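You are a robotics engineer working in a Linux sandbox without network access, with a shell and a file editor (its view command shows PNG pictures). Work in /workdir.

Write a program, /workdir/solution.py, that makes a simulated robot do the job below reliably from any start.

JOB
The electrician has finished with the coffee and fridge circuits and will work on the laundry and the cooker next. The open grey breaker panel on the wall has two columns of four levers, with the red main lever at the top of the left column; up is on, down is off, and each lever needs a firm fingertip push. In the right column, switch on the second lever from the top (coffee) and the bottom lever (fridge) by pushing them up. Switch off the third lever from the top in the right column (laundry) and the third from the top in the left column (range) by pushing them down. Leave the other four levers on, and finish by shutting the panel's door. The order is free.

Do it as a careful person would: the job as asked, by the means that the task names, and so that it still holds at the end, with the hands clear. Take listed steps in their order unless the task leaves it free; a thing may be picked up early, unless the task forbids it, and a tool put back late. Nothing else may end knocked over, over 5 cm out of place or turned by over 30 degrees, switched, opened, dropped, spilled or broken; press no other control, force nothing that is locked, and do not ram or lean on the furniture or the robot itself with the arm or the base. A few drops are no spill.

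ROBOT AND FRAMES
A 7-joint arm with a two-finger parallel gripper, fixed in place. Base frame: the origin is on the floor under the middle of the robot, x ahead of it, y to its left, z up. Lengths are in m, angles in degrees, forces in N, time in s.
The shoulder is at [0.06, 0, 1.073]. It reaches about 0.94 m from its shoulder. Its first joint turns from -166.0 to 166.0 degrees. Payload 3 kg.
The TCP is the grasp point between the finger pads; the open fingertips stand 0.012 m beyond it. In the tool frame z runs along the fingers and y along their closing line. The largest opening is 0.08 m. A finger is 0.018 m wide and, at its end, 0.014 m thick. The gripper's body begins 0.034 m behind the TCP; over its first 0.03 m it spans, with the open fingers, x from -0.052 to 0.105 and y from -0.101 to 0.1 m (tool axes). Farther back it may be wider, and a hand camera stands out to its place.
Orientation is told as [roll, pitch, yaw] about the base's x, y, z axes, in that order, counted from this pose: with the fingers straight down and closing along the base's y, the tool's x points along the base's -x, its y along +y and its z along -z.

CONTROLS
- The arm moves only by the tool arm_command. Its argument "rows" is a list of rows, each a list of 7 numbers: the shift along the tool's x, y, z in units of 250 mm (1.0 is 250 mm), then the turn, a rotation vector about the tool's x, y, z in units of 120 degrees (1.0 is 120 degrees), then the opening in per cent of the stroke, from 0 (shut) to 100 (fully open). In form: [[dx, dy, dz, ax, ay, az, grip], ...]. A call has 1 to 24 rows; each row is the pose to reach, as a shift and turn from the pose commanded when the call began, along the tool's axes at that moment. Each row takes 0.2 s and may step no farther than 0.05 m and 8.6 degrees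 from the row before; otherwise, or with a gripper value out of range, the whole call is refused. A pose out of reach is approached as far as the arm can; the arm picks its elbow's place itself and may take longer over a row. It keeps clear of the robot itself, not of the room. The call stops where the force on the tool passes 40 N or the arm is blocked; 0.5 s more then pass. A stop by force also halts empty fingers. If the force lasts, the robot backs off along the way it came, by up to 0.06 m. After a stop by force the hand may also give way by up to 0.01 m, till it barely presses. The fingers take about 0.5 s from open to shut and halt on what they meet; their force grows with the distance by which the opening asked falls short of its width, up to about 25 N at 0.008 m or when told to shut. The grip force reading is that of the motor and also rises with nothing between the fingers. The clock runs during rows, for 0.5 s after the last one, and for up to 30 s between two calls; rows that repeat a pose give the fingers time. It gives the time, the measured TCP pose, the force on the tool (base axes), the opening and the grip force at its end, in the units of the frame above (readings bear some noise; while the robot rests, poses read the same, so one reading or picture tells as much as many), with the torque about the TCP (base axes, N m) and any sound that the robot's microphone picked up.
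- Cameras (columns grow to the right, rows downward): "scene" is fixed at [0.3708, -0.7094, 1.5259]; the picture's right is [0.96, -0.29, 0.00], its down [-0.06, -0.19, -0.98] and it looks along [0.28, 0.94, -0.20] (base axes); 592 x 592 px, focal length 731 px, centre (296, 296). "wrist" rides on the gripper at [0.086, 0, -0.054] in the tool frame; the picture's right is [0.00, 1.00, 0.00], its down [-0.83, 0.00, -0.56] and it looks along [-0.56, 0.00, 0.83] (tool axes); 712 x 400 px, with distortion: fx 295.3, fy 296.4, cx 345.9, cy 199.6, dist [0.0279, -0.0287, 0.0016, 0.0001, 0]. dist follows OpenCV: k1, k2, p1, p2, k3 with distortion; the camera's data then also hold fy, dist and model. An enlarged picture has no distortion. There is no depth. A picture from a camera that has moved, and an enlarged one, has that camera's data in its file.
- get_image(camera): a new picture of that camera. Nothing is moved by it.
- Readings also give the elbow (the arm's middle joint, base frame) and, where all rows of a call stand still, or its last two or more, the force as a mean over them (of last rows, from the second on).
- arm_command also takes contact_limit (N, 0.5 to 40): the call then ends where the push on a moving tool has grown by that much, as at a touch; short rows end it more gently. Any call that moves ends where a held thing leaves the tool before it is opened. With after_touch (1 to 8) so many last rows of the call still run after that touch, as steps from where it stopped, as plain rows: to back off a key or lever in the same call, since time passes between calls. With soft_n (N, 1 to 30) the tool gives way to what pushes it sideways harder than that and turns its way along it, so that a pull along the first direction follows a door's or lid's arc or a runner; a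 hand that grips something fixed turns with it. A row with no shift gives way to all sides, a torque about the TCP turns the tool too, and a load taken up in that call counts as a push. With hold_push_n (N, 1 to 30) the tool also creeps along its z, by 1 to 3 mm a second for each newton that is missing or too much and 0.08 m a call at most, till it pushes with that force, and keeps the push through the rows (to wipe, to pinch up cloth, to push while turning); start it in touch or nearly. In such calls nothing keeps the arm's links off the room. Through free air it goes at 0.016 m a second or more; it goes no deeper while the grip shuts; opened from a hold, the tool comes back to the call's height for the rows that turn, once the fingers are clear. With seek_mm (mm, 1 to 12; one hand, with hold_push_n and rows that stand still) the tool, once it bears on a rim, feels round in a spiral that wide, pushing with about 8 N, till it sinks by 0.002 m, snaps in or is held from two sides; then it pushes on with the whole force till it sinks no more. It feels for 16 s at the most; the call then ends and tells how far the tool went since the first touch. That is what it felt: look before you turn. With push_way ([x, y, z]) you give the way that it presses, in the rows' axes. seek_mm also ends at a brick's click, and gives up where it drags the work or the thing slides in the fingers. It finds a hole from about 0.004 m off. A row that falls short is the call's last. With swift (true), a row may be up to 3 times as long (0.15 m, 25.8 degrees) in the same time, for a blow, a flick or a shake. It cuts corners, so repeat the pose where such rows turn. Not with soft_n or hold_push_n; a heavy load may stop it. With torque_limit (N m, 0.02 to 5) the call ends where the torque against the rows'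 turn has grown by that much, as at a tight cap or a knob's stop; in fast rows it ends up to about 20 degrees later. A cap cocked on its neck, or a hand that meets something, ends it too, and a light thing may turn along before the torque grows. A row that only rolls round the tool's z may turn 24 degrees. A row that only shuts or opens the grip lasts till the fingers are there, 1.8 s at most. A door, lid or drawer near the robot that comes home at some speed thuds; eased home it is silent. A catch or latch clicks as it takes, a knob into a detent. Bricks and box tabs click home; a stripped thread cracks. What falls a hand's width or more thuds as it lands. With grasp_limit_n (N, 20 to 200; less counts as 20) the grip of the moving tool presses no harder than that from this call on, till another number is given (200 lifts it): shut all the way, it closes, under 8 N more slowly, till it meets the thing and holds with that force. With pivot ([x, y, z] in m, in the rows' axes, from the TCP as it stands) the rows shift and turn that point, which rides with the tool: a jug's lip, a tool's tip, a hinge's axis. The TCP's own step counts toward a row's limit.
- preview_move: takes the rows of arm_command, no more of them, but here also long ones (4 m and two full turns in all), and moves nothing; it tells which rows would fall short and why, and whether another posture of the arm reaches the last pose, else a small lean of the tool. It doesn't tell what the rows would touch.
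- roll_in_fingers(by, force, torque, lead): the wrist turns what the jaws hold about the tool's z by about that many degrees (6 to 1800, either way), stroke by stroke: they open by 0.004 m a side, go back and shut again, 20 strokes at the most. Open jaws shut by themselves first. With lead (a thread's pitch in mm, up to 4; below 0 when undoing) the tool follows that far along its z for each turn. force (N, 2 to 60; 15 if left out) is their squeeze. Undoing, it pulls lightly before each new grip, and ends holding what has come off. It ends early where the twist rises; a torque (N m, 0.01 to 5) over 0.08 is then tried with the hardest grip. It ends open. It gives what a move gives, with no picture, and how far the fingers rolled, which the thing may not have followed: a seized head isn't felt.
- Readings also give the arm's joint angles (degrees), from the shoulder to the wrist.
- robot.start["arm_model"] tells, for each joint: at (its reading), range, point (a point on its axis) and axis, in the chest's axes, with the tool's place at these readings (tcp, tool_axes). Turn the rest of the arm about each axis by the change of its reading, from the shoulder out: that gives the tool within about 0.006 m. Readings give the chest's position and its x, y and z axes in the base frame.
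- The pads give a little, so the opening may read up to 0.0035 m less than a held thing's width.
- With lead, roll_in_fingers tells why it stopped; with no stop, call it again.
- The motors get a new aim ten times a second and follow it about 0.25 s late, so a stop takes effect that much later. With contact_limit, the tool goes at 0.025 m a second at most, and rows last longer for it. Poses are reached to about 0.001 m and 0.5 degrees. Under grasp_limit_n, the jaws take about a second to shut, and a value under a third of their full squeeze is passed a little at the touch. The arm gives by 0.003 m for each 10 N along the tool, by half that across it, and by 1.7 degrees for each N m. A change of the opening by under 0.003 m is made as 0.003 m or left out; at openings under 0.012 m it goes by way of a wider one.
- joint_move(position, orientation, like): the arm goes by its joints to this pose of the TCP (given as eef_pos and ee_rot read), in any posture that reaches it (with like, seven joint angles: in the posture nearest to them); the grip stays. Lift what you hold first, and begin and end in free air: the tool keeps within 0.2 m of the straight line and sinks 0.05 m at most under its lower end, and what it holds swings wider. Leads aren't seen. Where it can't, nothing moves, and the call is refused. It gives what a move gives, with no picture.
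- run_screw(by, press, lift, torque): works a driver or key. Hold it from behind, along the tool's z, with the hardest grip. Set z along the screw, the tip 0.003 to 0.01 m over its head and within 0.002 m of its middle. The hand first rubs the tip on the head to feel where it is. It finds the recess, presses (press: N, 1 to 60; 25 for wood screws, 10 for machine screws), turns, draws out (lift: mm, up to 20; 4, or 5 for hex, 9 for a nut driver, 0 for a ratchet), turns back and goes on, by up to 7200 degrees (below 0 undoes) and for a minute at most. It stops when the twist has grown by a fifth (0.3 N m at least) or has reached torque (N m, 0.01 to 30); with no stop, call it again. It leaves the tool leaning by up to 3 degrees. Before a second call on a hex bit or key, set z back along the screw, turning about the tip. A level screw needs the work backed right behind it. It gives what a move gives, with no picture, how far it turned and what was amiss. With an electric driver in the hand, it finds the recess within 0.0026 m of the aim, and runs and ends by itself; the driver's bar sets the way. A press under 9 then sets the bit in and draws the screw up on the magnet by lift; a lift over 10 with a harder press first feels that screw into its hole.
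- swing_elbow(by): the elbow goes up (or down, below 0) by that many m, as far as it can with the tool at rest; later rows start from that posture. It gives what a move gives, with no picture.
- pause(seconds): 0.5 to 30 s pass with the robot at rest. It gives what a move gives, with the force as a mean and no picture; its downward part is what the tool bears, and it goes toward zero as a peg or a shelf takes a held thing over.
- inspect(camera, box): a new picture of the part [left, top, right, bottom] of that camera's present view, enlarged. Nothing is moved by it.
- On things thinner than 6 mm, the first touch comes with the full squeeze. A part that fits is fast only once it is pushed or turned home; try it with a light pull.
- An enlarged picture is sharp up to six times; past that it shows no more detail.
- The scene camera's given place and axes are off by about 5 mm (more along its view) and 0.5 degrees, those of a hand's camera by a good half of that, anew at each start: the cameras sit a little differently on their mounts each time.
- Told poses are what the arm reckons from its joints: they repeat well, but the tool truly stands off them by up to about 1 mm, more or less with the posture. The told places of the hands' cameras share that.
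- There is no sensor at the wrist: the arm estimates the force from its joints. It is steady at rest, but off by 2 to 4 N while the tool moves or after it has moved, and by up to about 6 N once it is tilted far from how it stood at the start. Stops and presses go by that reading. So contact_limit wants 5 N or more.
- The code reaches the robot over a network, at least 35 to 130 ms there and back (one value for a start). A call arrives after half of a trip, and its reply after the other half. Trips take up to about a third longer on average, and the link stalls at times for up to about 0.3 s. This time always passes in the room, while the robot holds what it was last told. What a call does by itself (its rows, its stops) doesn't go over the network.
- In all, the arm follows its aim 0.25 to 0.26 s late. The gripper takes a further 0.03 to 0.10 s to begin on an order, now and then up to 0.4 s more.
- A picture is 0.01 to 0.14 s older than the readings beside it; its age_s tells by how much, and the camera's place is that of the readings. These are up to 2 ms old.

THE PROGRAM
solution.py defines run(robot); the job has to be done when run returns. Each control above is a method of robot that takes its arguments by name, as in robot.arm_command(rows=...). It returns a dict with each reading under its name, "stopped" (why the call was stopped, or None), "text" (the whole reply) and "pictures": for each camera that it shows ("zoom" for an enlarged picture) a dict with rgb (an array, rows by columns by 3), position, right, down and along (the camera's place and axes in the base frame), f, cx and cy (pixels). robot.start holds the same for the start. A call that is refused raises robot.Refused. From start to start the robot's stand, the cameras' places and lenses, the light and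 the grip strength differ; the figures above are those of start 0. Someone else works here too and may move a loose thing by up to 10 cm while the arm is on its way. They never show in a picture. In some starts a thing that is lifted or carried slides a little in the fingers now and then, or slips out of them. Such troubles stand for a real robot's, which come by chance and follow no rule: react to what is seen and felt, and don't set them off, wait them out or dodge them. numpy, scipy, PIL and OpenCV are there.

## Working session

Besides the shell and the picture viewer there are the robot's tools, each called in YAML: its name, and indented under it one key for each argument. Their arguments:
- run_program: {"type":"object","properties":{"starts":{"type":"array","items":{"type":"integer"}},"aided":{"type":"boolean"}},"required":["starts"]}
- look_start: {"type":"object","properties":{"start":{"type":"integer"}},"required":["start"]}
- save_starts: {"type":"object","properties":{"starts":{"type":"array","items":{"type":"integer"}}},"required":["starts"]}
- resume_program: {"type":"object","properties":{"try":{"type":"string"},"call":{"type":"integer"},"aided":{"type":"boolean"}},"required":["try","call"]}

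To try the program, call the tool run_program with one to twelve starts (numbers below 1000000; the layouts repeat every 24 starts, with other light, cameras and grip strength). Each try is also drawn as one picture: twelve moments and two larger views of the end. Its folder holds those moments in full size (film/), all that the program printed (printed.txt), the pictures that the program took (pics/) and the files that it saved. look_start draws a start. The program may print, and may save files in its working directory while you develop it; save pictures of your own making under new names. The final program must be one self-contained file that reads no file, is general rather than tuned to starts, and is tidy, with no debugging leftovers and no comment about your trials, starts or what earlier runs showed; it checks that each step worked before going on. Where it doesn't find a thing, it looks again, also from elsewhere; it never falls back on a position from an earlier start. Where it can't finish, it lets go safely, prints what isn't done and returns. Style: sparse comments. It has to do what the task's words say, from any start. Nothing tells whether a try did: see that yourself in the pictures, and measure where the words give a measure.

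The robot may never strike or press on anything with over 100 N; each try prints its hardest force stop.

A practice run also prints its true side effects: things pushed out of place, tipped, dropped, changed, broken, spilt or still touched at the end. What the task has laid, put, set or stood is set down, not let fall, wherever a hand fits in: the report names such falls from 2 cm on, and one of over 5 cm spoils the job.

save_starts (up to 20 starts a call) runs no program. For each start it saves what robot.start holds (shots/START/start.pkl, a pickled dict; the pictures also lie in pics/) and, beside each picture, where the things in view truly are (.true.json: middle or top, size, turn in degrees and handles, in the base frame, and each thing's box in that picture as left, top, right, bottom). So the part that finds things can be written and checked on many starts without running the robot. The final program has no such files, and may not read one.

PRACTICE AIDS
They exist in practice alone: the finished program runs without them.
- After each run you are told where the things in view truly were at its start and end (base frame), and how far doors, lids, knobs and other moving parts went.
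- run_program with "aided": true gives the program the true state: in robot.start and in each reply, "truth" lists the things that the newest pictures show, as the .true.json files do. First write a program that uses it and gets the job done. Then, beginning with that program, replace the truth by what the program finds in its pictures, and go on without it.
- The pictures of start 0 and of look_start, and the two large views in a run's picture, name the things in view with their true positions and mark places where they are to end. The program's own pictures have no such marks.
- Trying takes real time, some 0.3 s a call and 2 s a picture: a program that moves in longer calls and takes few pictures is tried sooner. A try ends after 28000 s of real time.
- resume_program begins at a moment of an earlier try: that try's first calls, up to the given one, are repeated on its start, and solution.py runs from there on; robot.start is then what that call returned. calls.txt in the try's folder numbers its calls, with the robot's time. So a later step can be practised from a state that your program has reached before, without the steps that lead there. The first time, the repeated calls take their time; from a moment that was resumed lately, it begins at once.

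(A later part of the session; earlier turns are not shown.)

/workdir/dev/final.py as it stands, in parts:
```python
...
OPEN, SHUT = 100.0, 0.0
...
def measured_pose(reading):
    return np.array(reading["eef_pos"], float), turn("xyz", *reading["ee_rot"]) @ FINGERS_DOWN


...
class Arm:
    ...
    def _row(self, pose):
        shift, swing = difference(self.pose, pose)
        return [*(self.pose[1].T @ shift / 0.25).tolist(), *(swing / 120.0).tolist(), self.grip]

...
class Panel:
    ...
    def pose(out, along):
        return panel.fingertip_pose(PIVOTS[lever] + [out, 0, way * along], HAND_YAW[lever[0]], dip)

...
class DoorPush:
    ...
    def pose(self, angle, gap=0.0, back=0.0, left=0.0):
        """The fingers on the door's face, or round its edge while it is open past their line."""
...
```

run_program:
  starts: [14,38,3,1]

```text
start 14: the program ran to its end; ended at 173 s after 139 calls; force stops 0; side effects: none; picture: runs/013_start14/film.png
truly, at the start (base frame, m): coffee breaker middle [0.515, 0.225, 1.378], turned to -25.0 degrees (shut -25.0, open 25.0); fridge breaker middle [0.515, 0.225, 1.178], turned to -25.0 degrees (shut -25.0, open 25.0); laundry breaker middle [0.515, 0.225, 1.292], turned to 25.0 degrees (shut -25.0, open 25.0); range breaker middle [0.515, 0.375, 1.292], turned to 25.0 degrees (shut -25.0, open 25.0); breaker panel door middle [0.344, 0.542, 1.35], turned to 120.0 degrees (shut 0.0, open 120.0); lights breaker middle [0.515, 0.225, 1.492], turned to 25.0 degrees (shut -25.0, open 25.0); main breaker middle [0.515, 0.375, 1.492], turned to 25.0 degrees (shut -25.0, open 25.0); counter breaker middle [0.515, 0.375, 1.392], turned to 25.0 degrees (shut -25.0, open 25.0); pantry breaker middle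 [0.515, 0.375, 1.192], turned to 25.0 degrees (shut -25.0, open 25.0)
truly, at the end (base frame, m): coffee breaker middle [0.515, 0.225, 1.392], turned to 25.0 degrees (shut -25.0, open 25.0); fridge breaker middle [0.515, 0.225, 1.192], turned to 25.0 degrees (shut -25.0, open 25.0); laundry breaker middle [0.515, 0.225, 1.278], turned to -25.0 degrees (shut -25.0, open 25.0); range breaker middle [0.515, 0.375, 1.278], turned to -25.0 degrees (shut -25.0, open 25.0); breaker panel door middle [0.344, 0.542, 1.35], turned to 120.0 degrees (shut 0.0, open 120.0); lights breaker middle [0.515, 0.225, 1.492], turned to 25.0 degrees (shut -25.0, open 25.0)
truly, parts that move: coffee breaker turns from -25 (shut) to 25 (open) degrees: -25 at the start, -25 to 25 on the way, 25 at the end; fridge breaker turns from -25 (shut) to 25 (open) degrees: -25 at the start, -25 to 25 on the way, 25 at the end; laundry breaker turns from -25 (shut) to 25 (open) degrees: 25 at the start, -25 to 25 on the way, -25 at the end; range breaker turns from -25 (shut) to 25 (open) degrees: 25 at the start, -25 to 25 on the way, -25 at the end; breaker panel door turns from 0 (shut) to 120 (open) degrees: 120 at the start, 120 to 120 on the way, 120 at the end; lights breaker turns from -25 (shut) to 25 (open) degrees: 25 at the start, 25 to 25 on the way, 25 at the end; main breaker turns from -25 (shut) to 25 (open) degrees: 25 at the start, 25 to 25 on the way, 25 at the end; counter breaker turns from -25 (shut) to 25 (open) degrees: 25 at the start, 25 to 25 on the way, 25 at the end
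fit 1 0.5282 0.2980 1.3336 0.01 hits 0.77
fit 3 0.5287 0.3012 1.3334 0.31 hits 0.77
push ('right', 2) True max force 27.9
push ('right', 4) True max force 28.8
push ('right', 3) True max force 29.1
push ('left', 3) True max force 29.5
fit 4 0.5285 0.3012 1.3332 0.23 hits 0.75
levers [25, 23, -27, 25, 29, 23, -27, 26]
door 119.75
   preview row 2, 3, 4, 5, 6 (row 2: the arm would meet the robot's body; short by 0.114 m and 0.0 degrees; anoth
approach 20 25
   arm_command 139.5 [0.1721, 0.5228, 1.4538] ['out of reach, approached as far as the arm can: row 2 (row 2: the arm would meet the robot']
   arm_command 140.3 [0.1719, 0.5226, 1.4538] ['out of reach, approached as far as the arm can: row 1 (row 1: the arm would meet the robot']
push_door False max force 4.4
door 119.5
approach 20 25
   arm_command 152.6 [0.1706, 0.5215, 1.4535] ['out of reach, approached as far as the arm can: row 2 (row 2: the arm would meet the robot']
   arm_command 153.3 [0.1706, 0.5213, 1.4533] ['out of reach, approached as far as the arm can: row 1 (row 1: the arm would meet the robot']
push_door False max force 4.5
door 119.75
approach 20 25
   arm_command 165.6 [0.1767, 0.5088, 1.4529] ['out of reach, approached as far as the arm can: row 2 (row 2: the arm would meet the robot']
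   arm_command 166.6 [0.1665, 0.5052, 1.458] ['out of reach, approached as far as the arm can: row 1 (row 1: the arm would meet the robot']
push_door False max force 5.4
door 119.75
Not done: shutting the door. Reason: the door isn't home; it looks open by 120 degrees

start 38: the program ran to its end; ended at 170 s after 127 calls; force stops 0; side effects: none; picture: runs/013_start38/film.png
truly, at the start (base frame, m): coffee breaker middle [0.516, 0.225, 1.378], turned to -25.0 degrees (shut -25.0, open 25.0); fridge breaker middle [0.516, 0.225, 1.178], turned to -25.0 degrees (shut -25.0, open 25.0); laundry breaker middle [0.516, 0.225, 1.292], turned to 25.0 degrees (shut -25.0, open 25.0); range breaker middle [0.516, 0.375, 1.292], turned to 25.0 degrees (shut -25.0, open 25.0); breaker panel door middle [0.344, 0.541, 1.35], turned to 120.0 degrees (shut 0.0, open 120.0); main breaker middle [0.516, 0.375, 1.492], turned to 25.0 degrees (shut -25.0, open 25.0); counter breaker middle [0.516, 0.375, 1.392], turned to 25.0 degrees (shut -25.0, open 25.0)
truly, at the end (base frame, m): breaker panel door middle [0.49, 0.298, 1.35], turned to -0.0 degrees (shut 0.0, open 120.0)
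truly, parts that move: coffee breaker turns from -25 (shut) to 25 (open) degrees: -25 at the start, -25 to 25 on the way, 25 at the end; fridge breaker turns from -25 (shut) to 25 (open) degrees: -25 at the start, -25 to 25 on the way, 25 at the end; laundry breaker turns from -25 (shut) to 25 (open) degrees: 25 at the start, -25 to 25 on the way, -25 at the end; range breaker turns from -25 (shut) to 25 (open) degrees: 25 at the start, -25 to 25 on the way, -25 at the end; breaker panel door turns from 0 (shut) to 120 (open) degrees: 120 at the start, -0 to 120 on the way, -0 at the end; main breaker turns from -25 (shut) to 25 (open) degrees: 25 at the start, 25 to 25 on the way, 25 at the end; counter breaker turns from -25 (shut) to 25 (open) degrees: 25 at the start, 25 to 25 on the way, 25 at the end; lights breaker turns from -25 (shut) to 25 (open) degrees: 25 at the start, 25 to 25 on the way, 25 at the end
fit 1 0.5304 0.2968 1.3316 -0.04 hits 0.82
fit 3 0.5293 0.2994 1.3341 0.12 hits 0.83
push ('right', 2) True max force 27.5
push ('right', 4) True max force 28.6
push ('right', 3) True max force 31.7
push ('left', 3) True max force 28.9
fit 4 0.5286 0.2993 1.3336 0.09 hits 0.83
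levers [26, 22, -25, 25, 28, 27, -25, 25]
door 119.5
approach 20 25
   arm_command 163.5 [0.4683, 0.1595, 1.4535] ['heard: click']
   preview row 1 (row 1: joint 3 at its end (1 is at the shoulder); short by 0.003 m and 0.0 degrees; another pos
   preview row 4 (row 4: joint 3 at its end (1 is at the shoulder); short by 0.003 m and 0.0 degrees; another pos
   preview row 1 (row 1: joint 3 at its end (1 is at the shoulder); short by 0.004 m and 0.0 degrees; another pos
   preview row 4 (row 4: joint 3 at its end (1 is at the shoulder); short by 0.003 m and 0.0 degrees; another pos
Not done: shutting the door. Reason: a pose is out of reach

start 3: the program ran to its end; ended at 166 s after 122 calls; force stops 0; side effects: none; picture: runs/013_start3/film.png
truly, at the start (base frame, m): coffee breaker middle [0.765, -0.075, 1.378], turned to -25.0 degrees (shut -25.0, open 25.0); fridge breaker middle [0.765, -0.075, 1.178], turned to -25.0 degrees (shut -25.0, open 25.0); laundry breaker middle [0.765, -0.075, 1.292], turned to 25.0 degrees (shut -25.0, open 25.0); range breaker middle [0.766, 0.075, 1.292], turned to 25.0 degrees (shut -25.0, open 25.0); breaker panel door middle [0.594, 0.241, 1.35], turned to 120.0 degrees (shut 0.0, open 120.0); lights breaker middle [0.765, -0.075, 1.492], turned to 25.0 degrees (shut -25.0, open 25.0)
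truly, at the end (base frame, m): breaker panel door middle [0.74, -0.002, 1.35], turned to -0.0 degrees (shut 0.0, open 120.0)
truly, parts that move: coffee breaker turns from -25 (shut) to 25 (open) degrees: -25 at the start, -25 to 25 on the way, 25 at the end; fridge breaker turns from -25 (shut) to 25 (open) degrees: -25 at the start, -25 to 25 on the way, 25 at the end; laundry breaker turns from -25 (shut) to 25 (open) degrees: 25 at the start, -25 to 25 on the way, -25 at the end; range breaker turns from -25 (shut) to 25 (open) degrees: 25 at the start, -25 to 25 on the way, -25 at the end; breaker panel door turns from 0 (shut) to 120 (open) degrees: 120 at the start, -0 to 120 on the way, -0 at the end; lights breaker turns from -25 (shut) to 25 (open) degrees: 25 at the start, 25 to 25 on the way, 25 at the end; counter breaker turns from -25 (shut) to 25 (open) degrees: 25 at the start, 25 to 25 on the way, 25 at the end; main breaker turns from -25 (shut) to 25 (open) degrees: 25 at the start, 25 to 25 on the way, 25 at the end
fit 1 0.7826 -0.0035 1.3310 0.15 hits 0.77
fit 3 0.7792 -0.0014 1.3333 0.36 hits 0.73
push ('right', 2) True max force 23.4
push ('right', 4) True max force 31.9
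push ('right', 3) True max force 29.8
push ('left', 3) True max force 31.1
fit 4 0.7793 -0.0017 1.3335 0.23 hits 0.68
levers [27, 28, -20, 27, 30, 28, -19, 27]
door 119.5
approach -15 25
   arm_command 161.0 [0.7191, -0.1416, 1.4533] ['heard: click']
push_door True max force 6.3
door 0.25
Done: coffee and fridge are on, laundry and range are off, the door is shut.

start 1: the program ran to its end; ended at 159 s after 123 calls; force stops 0; side effects: none; picture: runs/013_start1/film.png
truly, at the start (base frame, m): coffee breaker middle [0.765, 0.025, 1.378], turned to -25.0 degrees (shut -25.0, open 25.0); fridge breaker middle [0.765, 0.025, 1.178], turned to -25.0 degrees (shut -25.0, open 25.0); laundry breaker middle [0.765, 0.025, 1.292], turned to 25.0 degrees (shut -25.0, open 25.0); range breaker middle [0.765, 0.175, 1.292], turned to 25.0 degrees (shut -25.0, open 25.0); breaker panel door middle [0.594, 0.342, 1.35], turned to 120.0 degrees (shut 0.0, open 120.0); lights breaker middle [0.765, 0.025, 1.492], turned to 25.0 degrees (shut -25.0, open 25.0)
truly, at the end (base frame, m): breaker panel door middle [0.74, 0.098, 1.35], turned to -0.0 degrees (shut 0.0, open 120.0)
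truly, parts that move: coffee breaker turns from -25 (shut) to 25 (open) degrees: -25 at the start, -25 to 25 on the way, 25 at the end; fridge breaker turns from -25 (shut) to 25 (open) degrees: -25 at the start, -25 to 25 on the way, 25 at the end; laundry breaker turns from -25 (shut) to 25 (open) degrees: 25 at the start, -25 to 25 on the way, -25 at the end; range breaker turns from -25 (shut) to 25 (open) degrees: 25 at the start, -25 to 25 on the way, -25 at the end; breaker panel door turns from 0 (shut) to 120 (open) degrees: 120 at the start, -0 to 120 on the way, -0 at the end; lights breaker turns from -25 (shut) to 25 (open) degrees: 25 at the start, 25 to 25 on the way, 25 at the end; counter breaker turns from -25 (shut) to 25 (open) degrees: 25 at the start, 25 to 25 on the way, 25 at the end; main breaker turns from -25 (shut) to 25 (open) degrees: 25 at the start, 25 to 25 on the way, 25 at the end
fit 1 0.7818 0.1025 1.3361 0.23 hits 0.92
fit 3 0.7802 0.0998 1.3343 -0.02 hits 0.91
push ('right', 2) True max force 28.4
push ('right', 4) True max force 27.1
push ('right', 3) True max force 22.7
push ('left', 3) True max force 28.7
fit 4 0.7800 0.0997 1.3343 -0.10 hits 0.80
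levers [26, 25, -19, 27, 27, 25, -19, 27]
door 119.75
approach -15 25
   arm_command 154.7 [0.7192, -0.0402, 1.4538] ['heard: click']
push_door True max force 4.2
door 0.5
Done: coffee and fridge are on, laundry and range are off, the door is shut.
```

```bash
cd /workdir && for s in 14 38; do echo == $s; awk '$2+0>124 || $1=="preview_move"' runs/013_start$s/trace.txt | tail -n $([ $s = 14 ] && echo 36 || echo 24) | sed 's/, /,/g' | cut -c1-330; done; head -14 runs/013_start14/trace.txt | sed 's/, /,/g' | cut -c1-200
```

```text
== 14
preview_move every row is in reach
preview_move every row is in reach
preview_move every row is in reach
preview_move every row is in reach
preview_move every row is in reach
preview_move every row is in reach
arm_command 124.2 [0.4992,0.3733,1.2949] [-1.8,1.3,-2.5] [3.2,-24.1,30.5,128.5,-70.9,12.0,87.5] [-0.006,0.038,1.3909] []
preview_move every row is in reach
arm_command 125.6 [0.4381,0.3725,1.2955] [1.2,1.0,-4.5] [10.5,-33.2,28.3,136.3,-63.2,14.7,83.6] [-0.058,0.0179,1.3772] []
preview_move every row is in reach
arm_command 128.6 [0.3019,0.0301,1.3736] [1.0,0.4,-1.9] [61.7,-92.8,-23.0,143.4,-24.4,70.2,-4.1] [-0.0631,-0.2961,1.134] []
preview_move every row is in reach
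arm_command 130.1 [0.3009,0.0307,1.3738] [1.2,-0.4,-1.9] [60.0,-92.1,-22.9,143.7,-22.9,69.5,-5.3] [-0.0711,-0.2921,1.137] []
swing_elbow 132.5 [0.3005,0.0304,1.3738] [1.6,-0.6,-2.3] [-4.6,-71.0,-10.2,142.0,37.5,78.4,-57.8] [-0.213,0.0079,1.2519] ['out of reach,approached as far as the arm can: row 1']
preview_move would fall short: row 2,3,4,5,6 (row 2: the arm would meet the robot's body; short by 0.114 m and 0.0 degrees; another posture of the arm reaches the last pose)
preview_move every row is in reach
arm_command 138.6 [0.1837,0.4903,1.4537] [2.4,0.0,-2.2] [22.8,-37.1,45.6,106.9,-25.5,57.1,58.2] [-0.0961,-0.0021,1.3601] []
arm_command 139.5 [0.1721,0.5228,1.4538] [1.8,-1.2,-3.8] [16.1,-34.4,53.1,101.0,-25.3,59.1,59.7] [-0.091,0.0251,1.362] ["out of reach,approached as far as the arm can: row 2 (row 2: the arm would meet the robot's body; short by 0.004 m and 0.0 degrees)"]
arm_command 140.3 [0.1719,0.5226,1.4538] [1.3,-1.3,-3.7] [16.3,-34.4,53.0,101.1,-25.2,58.9,59.7] [-0.091,0.0251,1.362] ["out of reach,approached as far as the arm can: row 1 (row 1: the arm would meet the robot's body; short by 0.03 m and 0.0 degrees)"]
preview_move every row is in reach
arm_command 143.9 [0.2998,0.0301,1.3738] [0.4,0.1,-1.7] [58.5,-91.7,-22.7,143.8,-21.5,69.2,-6.7] [-0.079,-0.2878,1.1399] []
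swing_elbow 146.3 [0.2994,0.0299,1.3739] [2.6,0.0,-1.6] [-10.1,-70.3,-8.7,141.5,40.8,81.5,-61.0] [-0.2081,0.035,1.2562] ['out of reach,approached as far as the arm can: row 1']
preview_move every row is in reach
arm_command 151.6 [0.1821,0.4895,1.4527] [1.5,-0.3,-2.4] [20.3,-39.1,46.5,107.4,-22.3,56.3,56.5] [-0.1059,0.0021,1.354] []
arm_command 152.6 [0.1706,0.5215,1.4535] [2.4,1.0,-3.4] [16.8,-34.3,52.9,101.2,-25.6,59.3,60.1] [-0.09,0.023,1.362] ["out of reach,approached as far as the arm can: row 2 (row 2: the arm would meet the robot's body; short by 0.004 m and 0.0 degrees)"]
arm_command 153.3 [0.1706,0.5213,1.4533] [2.4,0.6,-3.8] [16.9,-34.4,52.8,101.3,-25.6,59.2,60.1] [-0.09,0.023,1.362] ["out of reach,approached as far as the arm can: row 1 (row 1: the arm would meet the robot's body; short by 0.03 m and 0.0 degrees)"]
preview_move every row is in reach
arm_command 156.9 [0.2991,0.0298,1.3755] [0.0,2.9,-2.1] [58.8,-91.6,-22.5,143.5,-21.6,69.5,-6.4] [-0.0779,-0.2879,1.1399] []
swing_elbow 159.4 [0.2994,0.0302,1.3756] [1.5,0.7,-1.6] [-9.7,-70.2,-8.8,141.2,40.6,81.4,-60.7] [-0.208,0.033,1.2571] ['out of reach,approached as far as the arm can: row 1']
preview_move every row is in reach
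arm_command 164.6 [0.183,0.4909,1.4529] [2.1,0.7,-2.3] [20.4,-38.5,46.7,106.8,-22.9,56.9,56.6] [-0.104,0.0028,1.356] []
arm_command 165.6 [0.1767,0.5088,1.4529] [0.6,0.8,-3.9] [17.6,-36.5,50.4,103.6,-23.6,58.1,58.0] [-0.0979,0.017,1.3581] ["out of reach,approached as far as the arm can: row 2 (row 2: the arm would meet the robot's body; short by 0.019 m and 0.0 degrees)"]
arm_command 166.6 [0.1665,0.5052,1.458] [3.8,1.5,-3.6] [19.9,-36.0,49.8,102.8,-25.0,60.0,58.8] [-0.095,0.0109,1.36] ["out of reach,approached as far as the arm can: row 1 (row 1: the arm would meet the robot's body; short by 0.019 m and 0.0 degrees)"]
preview_move every row is in reach
arm_command 170.2 [0.3009,0.0298,1.3735] [-0.3,-0.8,-0.7] [59.3,-92.0,-22.8,143.8,-22.6,69.3,-5.8] [-0.0751,-0.29,1.1381] []
arm_command 173.3 [0.2684,-0.007,1.4074] [2.7,1.0,-2.8] [58.2,-92.7,-19.6,136.5,-19.1,77.6,-7.4] [-0.0849,-0.286,1.1361] []
== 38
arm_command 127.7 [0.4963,0.3723,1.2894] [1.1,2.6,19.4] [1.7,-24.7,31.7,129.0,-74.4,11.2,91.2] [-0.0102,0.0409,1.389] []
arm_command 128.9 [0.4963,0.3723,1.2893] [2.3,1.8,24.1] [1.3,-24.8,32.1,129.0,-75.1,11.2,91.9] [-0.01,0.0419,1.3891] []
arm_command 130.2 [0.4963,0.3722,1.2892] [2.0,3.2,28.7] [1.0,-24.8,32.3,128.9,-75.8,11.0,92.7] [-0.01,0.043,1.3888] []
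arm_command 131.6 [0.4983,0.3721,1.2943] [3.5,0.4,2.5] [3.2,-24.3,30.5,128.7,-71.3,11.9,87.7] [-0.008,0.0379,1.3899] []
preview_move every row is in reach
arm_command 133.1 [0.4382,0.3714,1.294] [1.9,-0.8,2.7] [10.3,-33.3,28.4,136.4,-63.8,14.6,83.9] [-0.058,0.018,1.3771] []
preview_move every row is in reach
arm_command 136.2 [0.3003,0.0304,1.3756] [3.7,1.2,3.0] [61.8,-92.6,-22.6,143.1,-24.4,70.5,-4.2] [-0.0629,-0.2961,1.1349] []
preview_move every row is in reach
arm_command 137.9 [0.3005,0.0305,1.3757] [3.9,1.1,3.0] [61.8,-92.6,-22.6,143.2,-24.4,70.5,-4.2] [-0.0629,-0.2961,1.1349] []
swing_elbow 140.4 [0.2998,0.0307,1.3755] [2.7,0.0,3.2] [-2.7,-71.4,-10.6,141.9,36.2,77.5,-56.7] [-0.2142,-0.002,1.251] ['out of reach,approached as far as the arm can: row 1']
preview_move every row is in reach
arm_command 145.2 [0.1829,0.4888,1.4533] [2.7,-0.4,3.8] [19.8,-39.4,46.6,107.3,-21.8,56.3,56.1] [-0.108,0.003,1.353] []
arm_command 148.3 [0.2016,0.6558,1.4533] [2.9,1.2,2.8] [-34.4,-27.6,100.6,70.2,-26.2,64.7,60.8] [-0.026,0.157,1.346] []
arm_command 154.2 [0.225,0.2898,1.4528] [2.5,0.4,3.0] [-35.6,58.3,163.8,124.8,-87.6,119.0,78.0] [0.258,-0.1142,1.3062] []
arm_command 157.1 [0.3616,0.1818,1.4537] [2.0,-0.3,2.3] [-10.0,82.6,162.9,131.3,-135.5,153.6,52.0] [0.363,-0.029,1.1921] []
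arm_command 159.9 [0.444,0.1611,1.4533] [0.8,0.0,2.7] [-28.0,84.6,158.4,127.0,-125.9,134.3,53.2] [0.3461,-0.1169,1.1791] []
arm_command 163.5 [0.4683,0.1595,1.4535] [2.1,0.0,1.7] [-33.3,83.6,155.7,124.8,-123.1,127.7,53.9] [0.334,-0.1401,1.1829] ['heard: click']
preview_move would fall short: row 1 (row 1: joint 3 at its end (1 is at the shoulder); short by 0.003 m and 0.0 degrees; another posture of the arm reaches the last pose)
preview_move would fall short: row 4 (row 4: joint 3 at its end (1 is at the shoulder); short by 0.003 m and 0.0 degrees; another posture of the arm reaches the last pose)
swing_elbow 166.4 [0.4683,0.1597,1.4536] [2.1,0.5,3.2] [-121.3,45.8,163.5,124.1,-62.0,56.1,56.4] [-0.009,-0.1579,1.3501] ['out of reach,approached as far as the arm can: row 1']
preview_move would fall short: row 1 (row 1: joint 3 at its end (1 is at the shoulder); short by 0.004 m and 0.0 degrees; another posture of the arm reaches the last pose)
preview_move would fall short: row 4 (row 4: joint 3 at its end (1 is at the shoulder); short by 0.003 m and 0.0 degrees; another posture of the arm reaches the last pose)
arm_command 169.7 [0.4139,0.1597,1.4786] [2.5,-0.3,0.8] [-102.7,53.6,163.7,122.6,-70.0,75.3,60.0] [0.0369,-0.2069,1.3241] []
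preview_move every row is in reach
arm_command 2.8 [0.4016,-0.0008,1.4238] [1.4,0.6,-2.4] [25.8,-63.6,-12.0,137.5,-30.2,50.3,22.1] [-0.155,-0.123,1.2861] []
preview_move every row is in reach
arm_command 5.4 [0.3232,0.2206,1.3909] [2.2,-0.5,-2.3] [53.1,-63.3,-7.0,142.9,-16.7,45.3,12.3] [-0.079,-0.2019,1.2881] []
swing_elbow 6.5 [0.3233,0.2204,1.3909] [2.0,-0.7,-2.2] [53.1,-63.3,-7.0,142.9,-16.7,45.3,12.3] [-0.079,-0.2019,1.2881] ['out of reach,approached as far as the arm can: row 1']
preview_move every row is in reach
arm_command 9.5 [0.241,0.3286,1.3607] [0.9,-1.0,-3.5] [22.7,-42.7,45.7,120.1,-39.6,89.5,32.1] [-0.121,-0.0121,1.3439] []
preview_move every row is in reach
arm_command 12.5 [0.2871,0.0711,1.3747] [-0.3,0.6,-2.9] [58.3,-89.5,-16.9,147.2,-23.9,64.9,4.3] [-0.085,-0.281,1.155] []
preview_move every row is in reach
arm_command 15.4 [0.4391,0.2275,1.3487] [1.6,0.8,-4.8] [20.8,-43.2,14.8,136.0,-41.1,44.6,62.9] [-0.095,-0.036,1.3581] []
arm_command 18.4 [0.5014,0.2273,1.3496] [1.0,1.3,-4.0] [17.9,-33.6,12.9,129.9,-44.9,40.1,63.6] [-0.048,-0.016,1.3808] []
arm_command 19.6 [0.5015,0.2272,1.3515] [1.5,0.2,-4.0] [18.0,-33.6,12.8,129.7,-44.7,40.2,63.4] [-0.048,-0.016,1.3808] []
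arm_command 20.8 [0.5014,0.2274,1.3539] [0.9,1.2,-4.4] [18.0,-33.5,12.8,129.3,-44.5,40.5,63.1] [-0.048,-0.016,1.3808] []
```

```bash
cd /workdir && grep -n "13[2-9]\.\|140\." runs/013_start14/calls.txt | cut -c1-80; cat > dev/exp_tail.py <<'E'

import re
class Bare(Arm):
    def __init__(self, robot):
        self.robot = robot; self.reading = robot.start; self.pose = measured_pose(self.reading); self.grip = SHUT; self.heard_click = False
def short(r):
    t = r.get("would fall short")
    if not t: return "ok"
    return ('body' if 'body' in t else 'stretch' if 'stretch' in t else t[t.index('('):][:25]) + re.search(r'by ([0-9.]+)', t).group(1)
def run(robot):
    arm = Bare(robot)
    def probe():
        print(arm.reading["joint angles"], arm.reading["elbow"], arm.reading["eef_pos"])
        for name, d in (("+x",[1,0,0]),("-x",[-1,0,0]),("+y",[0,1,0]),("-y",[0,-1,0]),("+z",[0,0,1]),("-z",[0,0,-1]),("path",[-0.34,0.94,0])):
            print("  ", name, [short(robot.preview_move(rows=[arm._row((arm.pose[0] + L*np.array(d), arm.pose[1]))])) for L in (0.01, 0.03, 0.1)])
    probe()
    for by in (0.01, -0.03, -0.05):
        arm.reading = robot.swing_elbow(by=by)
        probe()
E
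cat dev/final.py dev/exp_tail.py > solution.py
```

```text
114:114 132.5 s swing_elbow
115:115 132.5 s preview_move
116:116 132.6 s preview_move
117:117 138.6 s arm_command
118:118 139.5 s arm_command
119:119 140.3 s arm_command
120:120 140.3 s preview_move
```

resume_program:
  try: "013_start14"
  call: 118

```text
start 14: the program ran to its end; ended at 146 s after 87 calls; force stops 0; side effects: none; picture: runs/014_start14/film.png
truly, at the start (base frame, m): coffee breaker middle [0.515, 0.225, 1.378], turned to -25.0 degrees (shut -25.0, open 25.0); fridge breaker middle [0.515, 0.225, 1.178], turned to -25.0 degrees (shut -25.0, open 25.0); laundry breaker middle [0.515, 0.225, 1.292], turned to 25.0 degrees (shut -25.0, open 25.0); range breaker middle [0.515, 0.375, 1.292], turned to 25.0 degrees (shut -25.0, open 25.0); breaker panel door middle [0.344, 0.542, 1.35], turned to 120.0 degrees (shut 0.0, open 120.0); lights breaker middle [0.515, 0.225, 1.492], turned to 25.0 degrees (shut -25.0, open 25.0); main breaker middle [0.515, 0.375, 1.492], turned to 25.0 degrees (shut -25.0, open 25.0); counter breaker middle [0.515, 0.375, 1.392], turned to 25.0 degrees (shut -25.0, open 25.0); pantry breaker middle [0.515, 0.375, 1.192], turned to 25.0 degrees (shut -25.0, open 25.0)
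truly, at the end (base frame, m): coffee breaker middle [0.515, 0.225, 1.392], turned to 25.0 degrees (shut -25.0, open 25.0); fridge breaker middle [0.515, 0.225, 1.192], turned to 25.0 degrees (shut -25.0, open 25.0); laundry breaker middle [0.515, 0.225, 1.278], turned to -25.0 degrees (shut -25.0, open 25.0); range breaker middle [0.515, 0.375, 1.278], turned to -25.0 degrees (shut -25.0, open 25.0); breaker panel door middle [0.344, 0.542, 1.35], turned to 120.0 degrees (shut 0.0, open 120.0); main breaker middle [0.515, 0.375, 1.492], turned to 25.0 degrees (shut -25.0, open 25.0); counter breaker middle [0.515, 0.375, 1.392], turned to 25.0 degrees (shut -25.0, open 25.0)
truly, parts that move: coffee breaker turns from -25 (shut) to 25 (open) degrees: -25 at the start, -25 to 25 on the way, 25 at the end; fridge breaker turns from -25 (shut) to 25 (open) degrees: -25 at the start, -25 to 25 on the way, 25 at the end; laundry breaker turns from -25 (shut) to 25 (open) degrees: 25 at the start, -25 to 25 on the way, -25 at the end; range breaker turns from -25 (shut) to 25 (open) degrees: 25 at the start, -25 to 25 on the way, -25 at the end; breaker panel door turns from 0 (shut) to 120 (open) degrees: 120 at the start, 120 to 120 on the way, 120 at the end; lights breaker turns from -25 (shut) to 25 (open) degrees: 25 at the start, 25 to 25 on the way, 25 at the end; main breaker turns from -25 (shut) to 25 (open) degrees: 25 at the start, 25 to 25 on the way, 25 at the end; counter breaker turns from -25 (shut) to 25 (open) degrees: 25 at the start, 25 to 25 on the way, 25 at the end
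[16.1, -34.4, 53.1, 101.0, -25.3, 59.1, 59.7] [-0.0909, 0.0252, 1.3619] [0.1723, 0.5225, 1.4535]
   +x ['ok', 'ok', 'ok']
   -x ['body0.01', 'body0.03', 'body0.1']
   +y ['ok', 'body0.023', 'body0.093']
   -y ['ok', 'ok', 'ok']
   +z ['body0.01', 'body0.03', 'body0.1']
   -z ['ok', 'ok', 'ok']
   path ['body0.01', 'body0.03', 'body0.1']
[16.2, -34.4, 53.0, 101.1, -25.2, 58.9, 59.7] [-0.0909, 0.0252, 1.3619] [0.1721, 0.5223, 1.4535]
   +x ['ok', 'ok', 'ok']
   -x ['body0.01', 'body0.03', 'body0.1']
   +y ['ok', 'body0.023', 'body0.093']
   -y ['ok', 'ok', 'ok']
   +z ['body0.01', 'body0.03', 'body0.1']
   -z ['ok', 'ok', 'ok']
   path ['body0.01', 'body0.03', 'body0.1']
[16.2, -34.4, 53.0, 101.1, -25.2, 58.9, 59.7] [-0.0909, 0.0252, 1.3619] [0.1721, 0.5223, 1.4535]
   +x ['ok', 'ok', 'ok']
   -x ['body0.01', 'body0.03', 'body0.1']
   +y ['ok', 'body0.023', 'body0.093']
   -y ['ok', 'ok', 'ok']
   +z ['body0.01', 'body0.03', 'body0.1']
   -z ['ok', 'ok', 'ok']
   path ['body0.01', 'body0.03', 'body0.1']
[16.2, -34.4, 53.0, 101.1, -25.2, 58.9, 59.7] [-0.0909, 0.0252, 1.3619] [0.1721, 0.5223, 1.4535]
   +x ['ok', 'ok', 'ok']
   -x ['body0.01', 'body0.03', 'body0.1']
   +y ['ok', 'body0.023', 'body0.093']
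   -y ['ok', 'ok', 'ok']
   +z ['body0.01', 'body0.03', 'body0.1']
   -z ['ok', 'ok', 'ok']
   path ['body0.01', 'body0.03', 'body0.1']
```

```bash
cd /workdir && grep -n "145\.\|148\." runs/013_start38/calls.txt | cut -c1-80; cat > dev/exp_tail.py <<'E'

import re
class Bare(Arm):
    def __init__(self, robot):
        self.robot = robot; self.reading = robot.start; self.pose = measured_pose(self.reading); self.grip = SHUT; self.heard_click = False
def short(r):
    t = r.get("would fall short")
    if not t: return "   ok    "
    return ('body' if 'body' in t else 'strt' if 'stretch' in t else 'othr') + "%5.3f" % float(re.search(r'by ([0-9.]+)', t).group(1))
def run(robot):
    arm = Bare(robot)
    print(arm.reading["joint angles"], arm.reading["elbow"], arm.reading["eef_pos"])
    for z in (1.55, 1.45, 1.35, 1.24):
        print("z", z, "x = 0.0 0.05 0.1 0.15 0.2")
        for y in (0.35, 0.45, 0.55, 0.65):
            print("  y", y, *[short(robot.preview_move(rows=[arm._row((np.array([x, y, z]), arm.pose[1]))])) for x in (0.0, 0.05, 0.1, 0.15, 0.2)])
E
cat dev/final.py dev/exp_tail.py > solution.py
```

```text
116:116 145.2 s arm_command
117:117 148.3 s arm_command
```

resume_program:
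  try: "013_start14"
  call: 117

```text
start 14: the program ran to its end; ended at 142 s after 80 calls; force stops 0; side effects: none; picture: runs/015_start14/film.png
truly, at the start (base frame, m): coffee breaker middle [0.515, 0.225, 1.378], turned to -25.0 degrees (shut -25.0, open 25.0); fridge breaker middle [0.515, 0.225, 1.178], turned to -25.0 degrees (shut -25.0, open 25.0); laundry breaker middle [0.515, 0.225, 1.292], turned to 25.0 degrees (shut -25.0, open 25.0); range breaker middle [0.515, 0.375, 1.292], turned to 25.0 degrees (shut -25.0, open 25.0); breaker panel door middle [0.344, 0.542, 1.35], turned to 120.0 degrees (shut 0.0, open 120.0); lights breaker middle [0.515, 0.225, 1.492], turned to 25.0 degrees (shut -25.0, open 25.0); main breaker middle [0.515, 0.375, 1.492], turned to 25.0 degrees (shut -25.0, open 25.0); counter breaker middle [0.515, 0.375, 1.392], turned to 25.0 degrees (shut -25.0, open 25.0); pantry breaker middle [0.515, 0.375, 1.192], turned to 25.0 degrees (shut -25.0, open 25.0)
truly, at the end (base frame, m): coffee breaker middle [0.515, 0.225, 1.392], turned to 25.0 degrees (shut -25.0, open 25.0); fridge breaker middle [0.515, 0.225, 1.192], turned to 25.0 degrees (shut -25.0, open 25.0); laundry breaker middle [0.515, 0.225, 1.278], turned to -25.0 degrees (shut -25.0, open 25.0); range breaker middle [0.515, 0.375, 1.278], turned to -25.0 degrees (shut -25.0, open 25.0); breaker panel door middle [0.344, 0.542, 1.35], turned to 120.0 degrees (shut 0.0, open 120.0); main breaker middle [0.515, 0.375, 1.492], turned to 25.0 degrees (shut -25.0, open 25.0); counter breaker middle [0.515, 0.375, 1.392], turned to 25.0 degrees (shut -25.0, open 25.0); lights breaker middle [0.515, 0.225, 1.492], turned to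 25.0 degrees (shut -25.0, open 25.0); pantry breaker middle [0.515, 0.375, 1.192], turned to 25.0 degrees (shut -25.0, open 25.0)
truly, parts that move: coffee breaker turns from -25 (shut) to 25 (open) degrees: -25 at the start, -25 to 25 on the way, 25 at the end; fridge breaker turns from -25 (shut) to 25 (open) degrees: -25 at the start, -25 to 25 on the way, 25 at the end; laundry breaker turns from -25 (shut) to 25 (open) degrees: 25 at the start, -25 to 25 on the way, -25 at the end; range breaker turns from -25 (shut) to 25 (open) degrees: 25 at the start, -25 to 25 on the way, -25 at the end; breaker panel door turns from 0 (shut) to 120 (open) degrees: 120 at the start, 120 to 120 on the way, 120 at the end; lights breaker turns from -25 (shut) to 25 (open) degrees: 25 at the start, 25 to 25 on the way, 25 at the end; main breaker turns from -25 (shut) to 25 (open) degrees: 25 at the start, 25 to 25 on the way, 25 at the end; counter breaker turns from -25 (shut) to 25 (open) degrees: 25 at the start, 25 to 25 on the way, 25 at the end
[22.8, -37.1, 45.6, 106.9, -25.5, 57.1, 58.2] [-0.096, -0.002, 1.3601] [0.1839, 0.4904, 1.4535]
z 1.55 x = 0.0 0.05 0.1 0.15 0.2
  y 0.35 body0.218 body0.172 body0.142 body0.020    ok    
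  y 0.45 body0.180 body0.145 body0.113 body0.089 body0.093
  y 0.55 body0.196 body0.159 body0.126 body0.117 body0.113
  y 0.65 body0.243 body0.212 body0.193 body0.188 body0.186
z 1.45 x = 0.0 0.05 0.1 0.15 0.2
  y 0.35 body0.205 body0.167 body0.133 body0.003    ok    
  y 0.45 body0.163 body0.114 body0.068 body0.025    ok    
  y 0.55 body0.156 body0.116 body0.079 body0.043    ok    
  y 0.65 body0.216 body0.194 body0.152 body0.020    ok    
z 1.35 x = 0.0 0.05 0.1 0.15 0.2
  y 0.35 body0.222 body0.198 body0.169    ok        ok    
  y 0.45 body0.183 body0.141 body0.116    ok        ok    
  y 0.55 body0.152 body0.157    ok        ok        ok    
  y 0.65 body0.211 body0.044    ok     body0.009    ok    
z 1.24 x = 0.0 0.05 0.1 0.15 0.2
  y 0.35 body0.292 body0.263 body0.011    ok        ok    
  y 0.45 body0.246 body0.032    ok        ok        ok    
  y 0.55 body0.264    ok        ok        ok        ok    
  y 0.65 body0.069 body0.050    ok        ok        ok
```

resume_program:
  try: "013_start38"
  call: 116

```text
start 38: the program ran to its end; ended at 154 s after 80 calls; force stops 0; side effects: none; picture: runs/016_start38/film.png
truly, at the start (base frame, m): coffee breaker middle [0.516, 0.225, 1.378], turned to -25.0 degrees (shut -25.0, open 25.0); fridge breaker middle [0.516, 0.225, 1.178], turned to -25.0 degrees (shut -25.0, open 25.0); laundry breaker middle [0.516, 0.225, 1.292], turned to 25.0 degrees (shut -25.0, open 25.0); range breaker middle [0.516, 0.375, 1.292], turned to 25.0 degrees (shut -25.0, open 25.0); breaker panel door middle [0.344, 0.541, 1.35], turned to 120.0 degrees (shut 0.0, open 120.0); main breaker middle [0.516, 0.375, 1.492], turned to 25.0 degrees (shut -25.0, open 25.0); counter breaker middle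 [0.516, 0.375, 1.392], turned to 25.0 degrees (shut -25.0, open 25.0)
truly, at the end (base frame, m): coffee breaker middle [0.516, 0.225, 1.392], turned to 25.0 degrees (shut -25.0, open 25.0); fridge breaker middle [0.516, 0.225, 1.192], turned to 25.0 degrees (shut -25.0, open 25.0); laundry breaker middle [0.516, 0.225, 1.278], turned to -25.0 degrees (shut -25.0, open 25.0); range breaker middle [0.516, 0.375, 1.278], turned to -25.0 degrees (shut -25.0, open 25.0); breaker panel door middle [0.344, 0.541, 1.35], turned to 120.0 degrees (shut 0.0, open 120.0); main breaker middle [0.516, 0.375, 1.492], turned to 25.0 degrees (shut -25.0, open 25.0); counter breaker middle [0.516, 0.375, 1.392], turned to 25.0 degrees (shut -25.0, open 25.0); lights breaker middle [0.516, 0.225, 1.492], turned to 25.0 degrees (shut -25.0, open 25.0); pantry breaker middle [0.516, 0.375, 1.192], turned to 25.0 degrees (shut -25.0, open 25.0)
truly, parts that move: coffee breaker turns from -25 (shut) to 25 (open) degrees: -25 at the start, -25 to 25 on the way, 25 at the end; fridge breaker turns from -25 (shut) to 25 (open) degrees: -25 at the start, -25 to 25 on the way, 25 at the end; laundry breaker turns from -25 (shut) to 25 (open) degrees: 25 at the start, -25 to 25 on the way, -25 at the end; range breaker turns from -25 (shut) to 25 (open) degrees: 25 at the start, -25 to 25 on the way, -25 at the end; breaker panel door turns from 0 (shut) to 120 (open) degrees: 120 at the start, 120 to 120 on the way, 120 at the end; main breaker turns from -25 (shut) to 25 (open) degrees: 25 at the start, 25 to 25 on the way, 25 at the end; counter breaker turns from -25 (shut) to 25 (open) degrees: 25 at the start, 25 to 25 on the way, 25 at the end; lights breaker turns from -25 (shut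) to 25 (open) degrees: 25 at the start, 25 to 25 on the way, 25 at the end
[19.8, -39.4, 46.6, 107.3, -21.8, 56.3, 56.1] [-0.108, 0.0029, 1.353] [0.1829, 0.4889, 1.4535]
z 1.55 x = 0.0 0.05 0.1 0.15 0.2
  y 0.35 body0.168 body0.138 body0.103 body0.065    ok    
  y 0.45 body0.062 body0.041 body0.022    ok        ok    
  y 0.55 body0.065    ok        ok        ok        ok    
  y 0.65 strt0.052 strt0.035 strt0.022 strt0.013 strt0.009
z 1.45 x = 0.0 0.05 0.1 0.15 0.2
  y 0.35 body0.144 body0.105 body0.071 body0.040    ok    
  y 0.45 body0.058 body0.029    ok        ok        ok    
  y 0.55 body0.024    ok        ok        ok        ok    
  y 0.65    ok        ok        ok        ok        ok    
z 1.35 x = 0.0 0.05 0.1 0.15 0.2
  y 0.35 body0.146 body0.064    ok        ok        ok    
  y 0.45    ok        ok        ok        ok        ok    
  y 0.55    ok        ok        ok        ok        ok    
  y 0.65    ok        ok        ok        ok        ok    
z 1.24 x = 0.0 0.05 0.1 0.15 0.2
  y 0.35 body0.112 body0.060    ok        ok        ok    
  y 0.45    ok        ok        ok        ok        ok    
  y 0.55    ok        ok        ok        ok        ok    
  y 0.65    ok        ok        ok        ok        ok
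```

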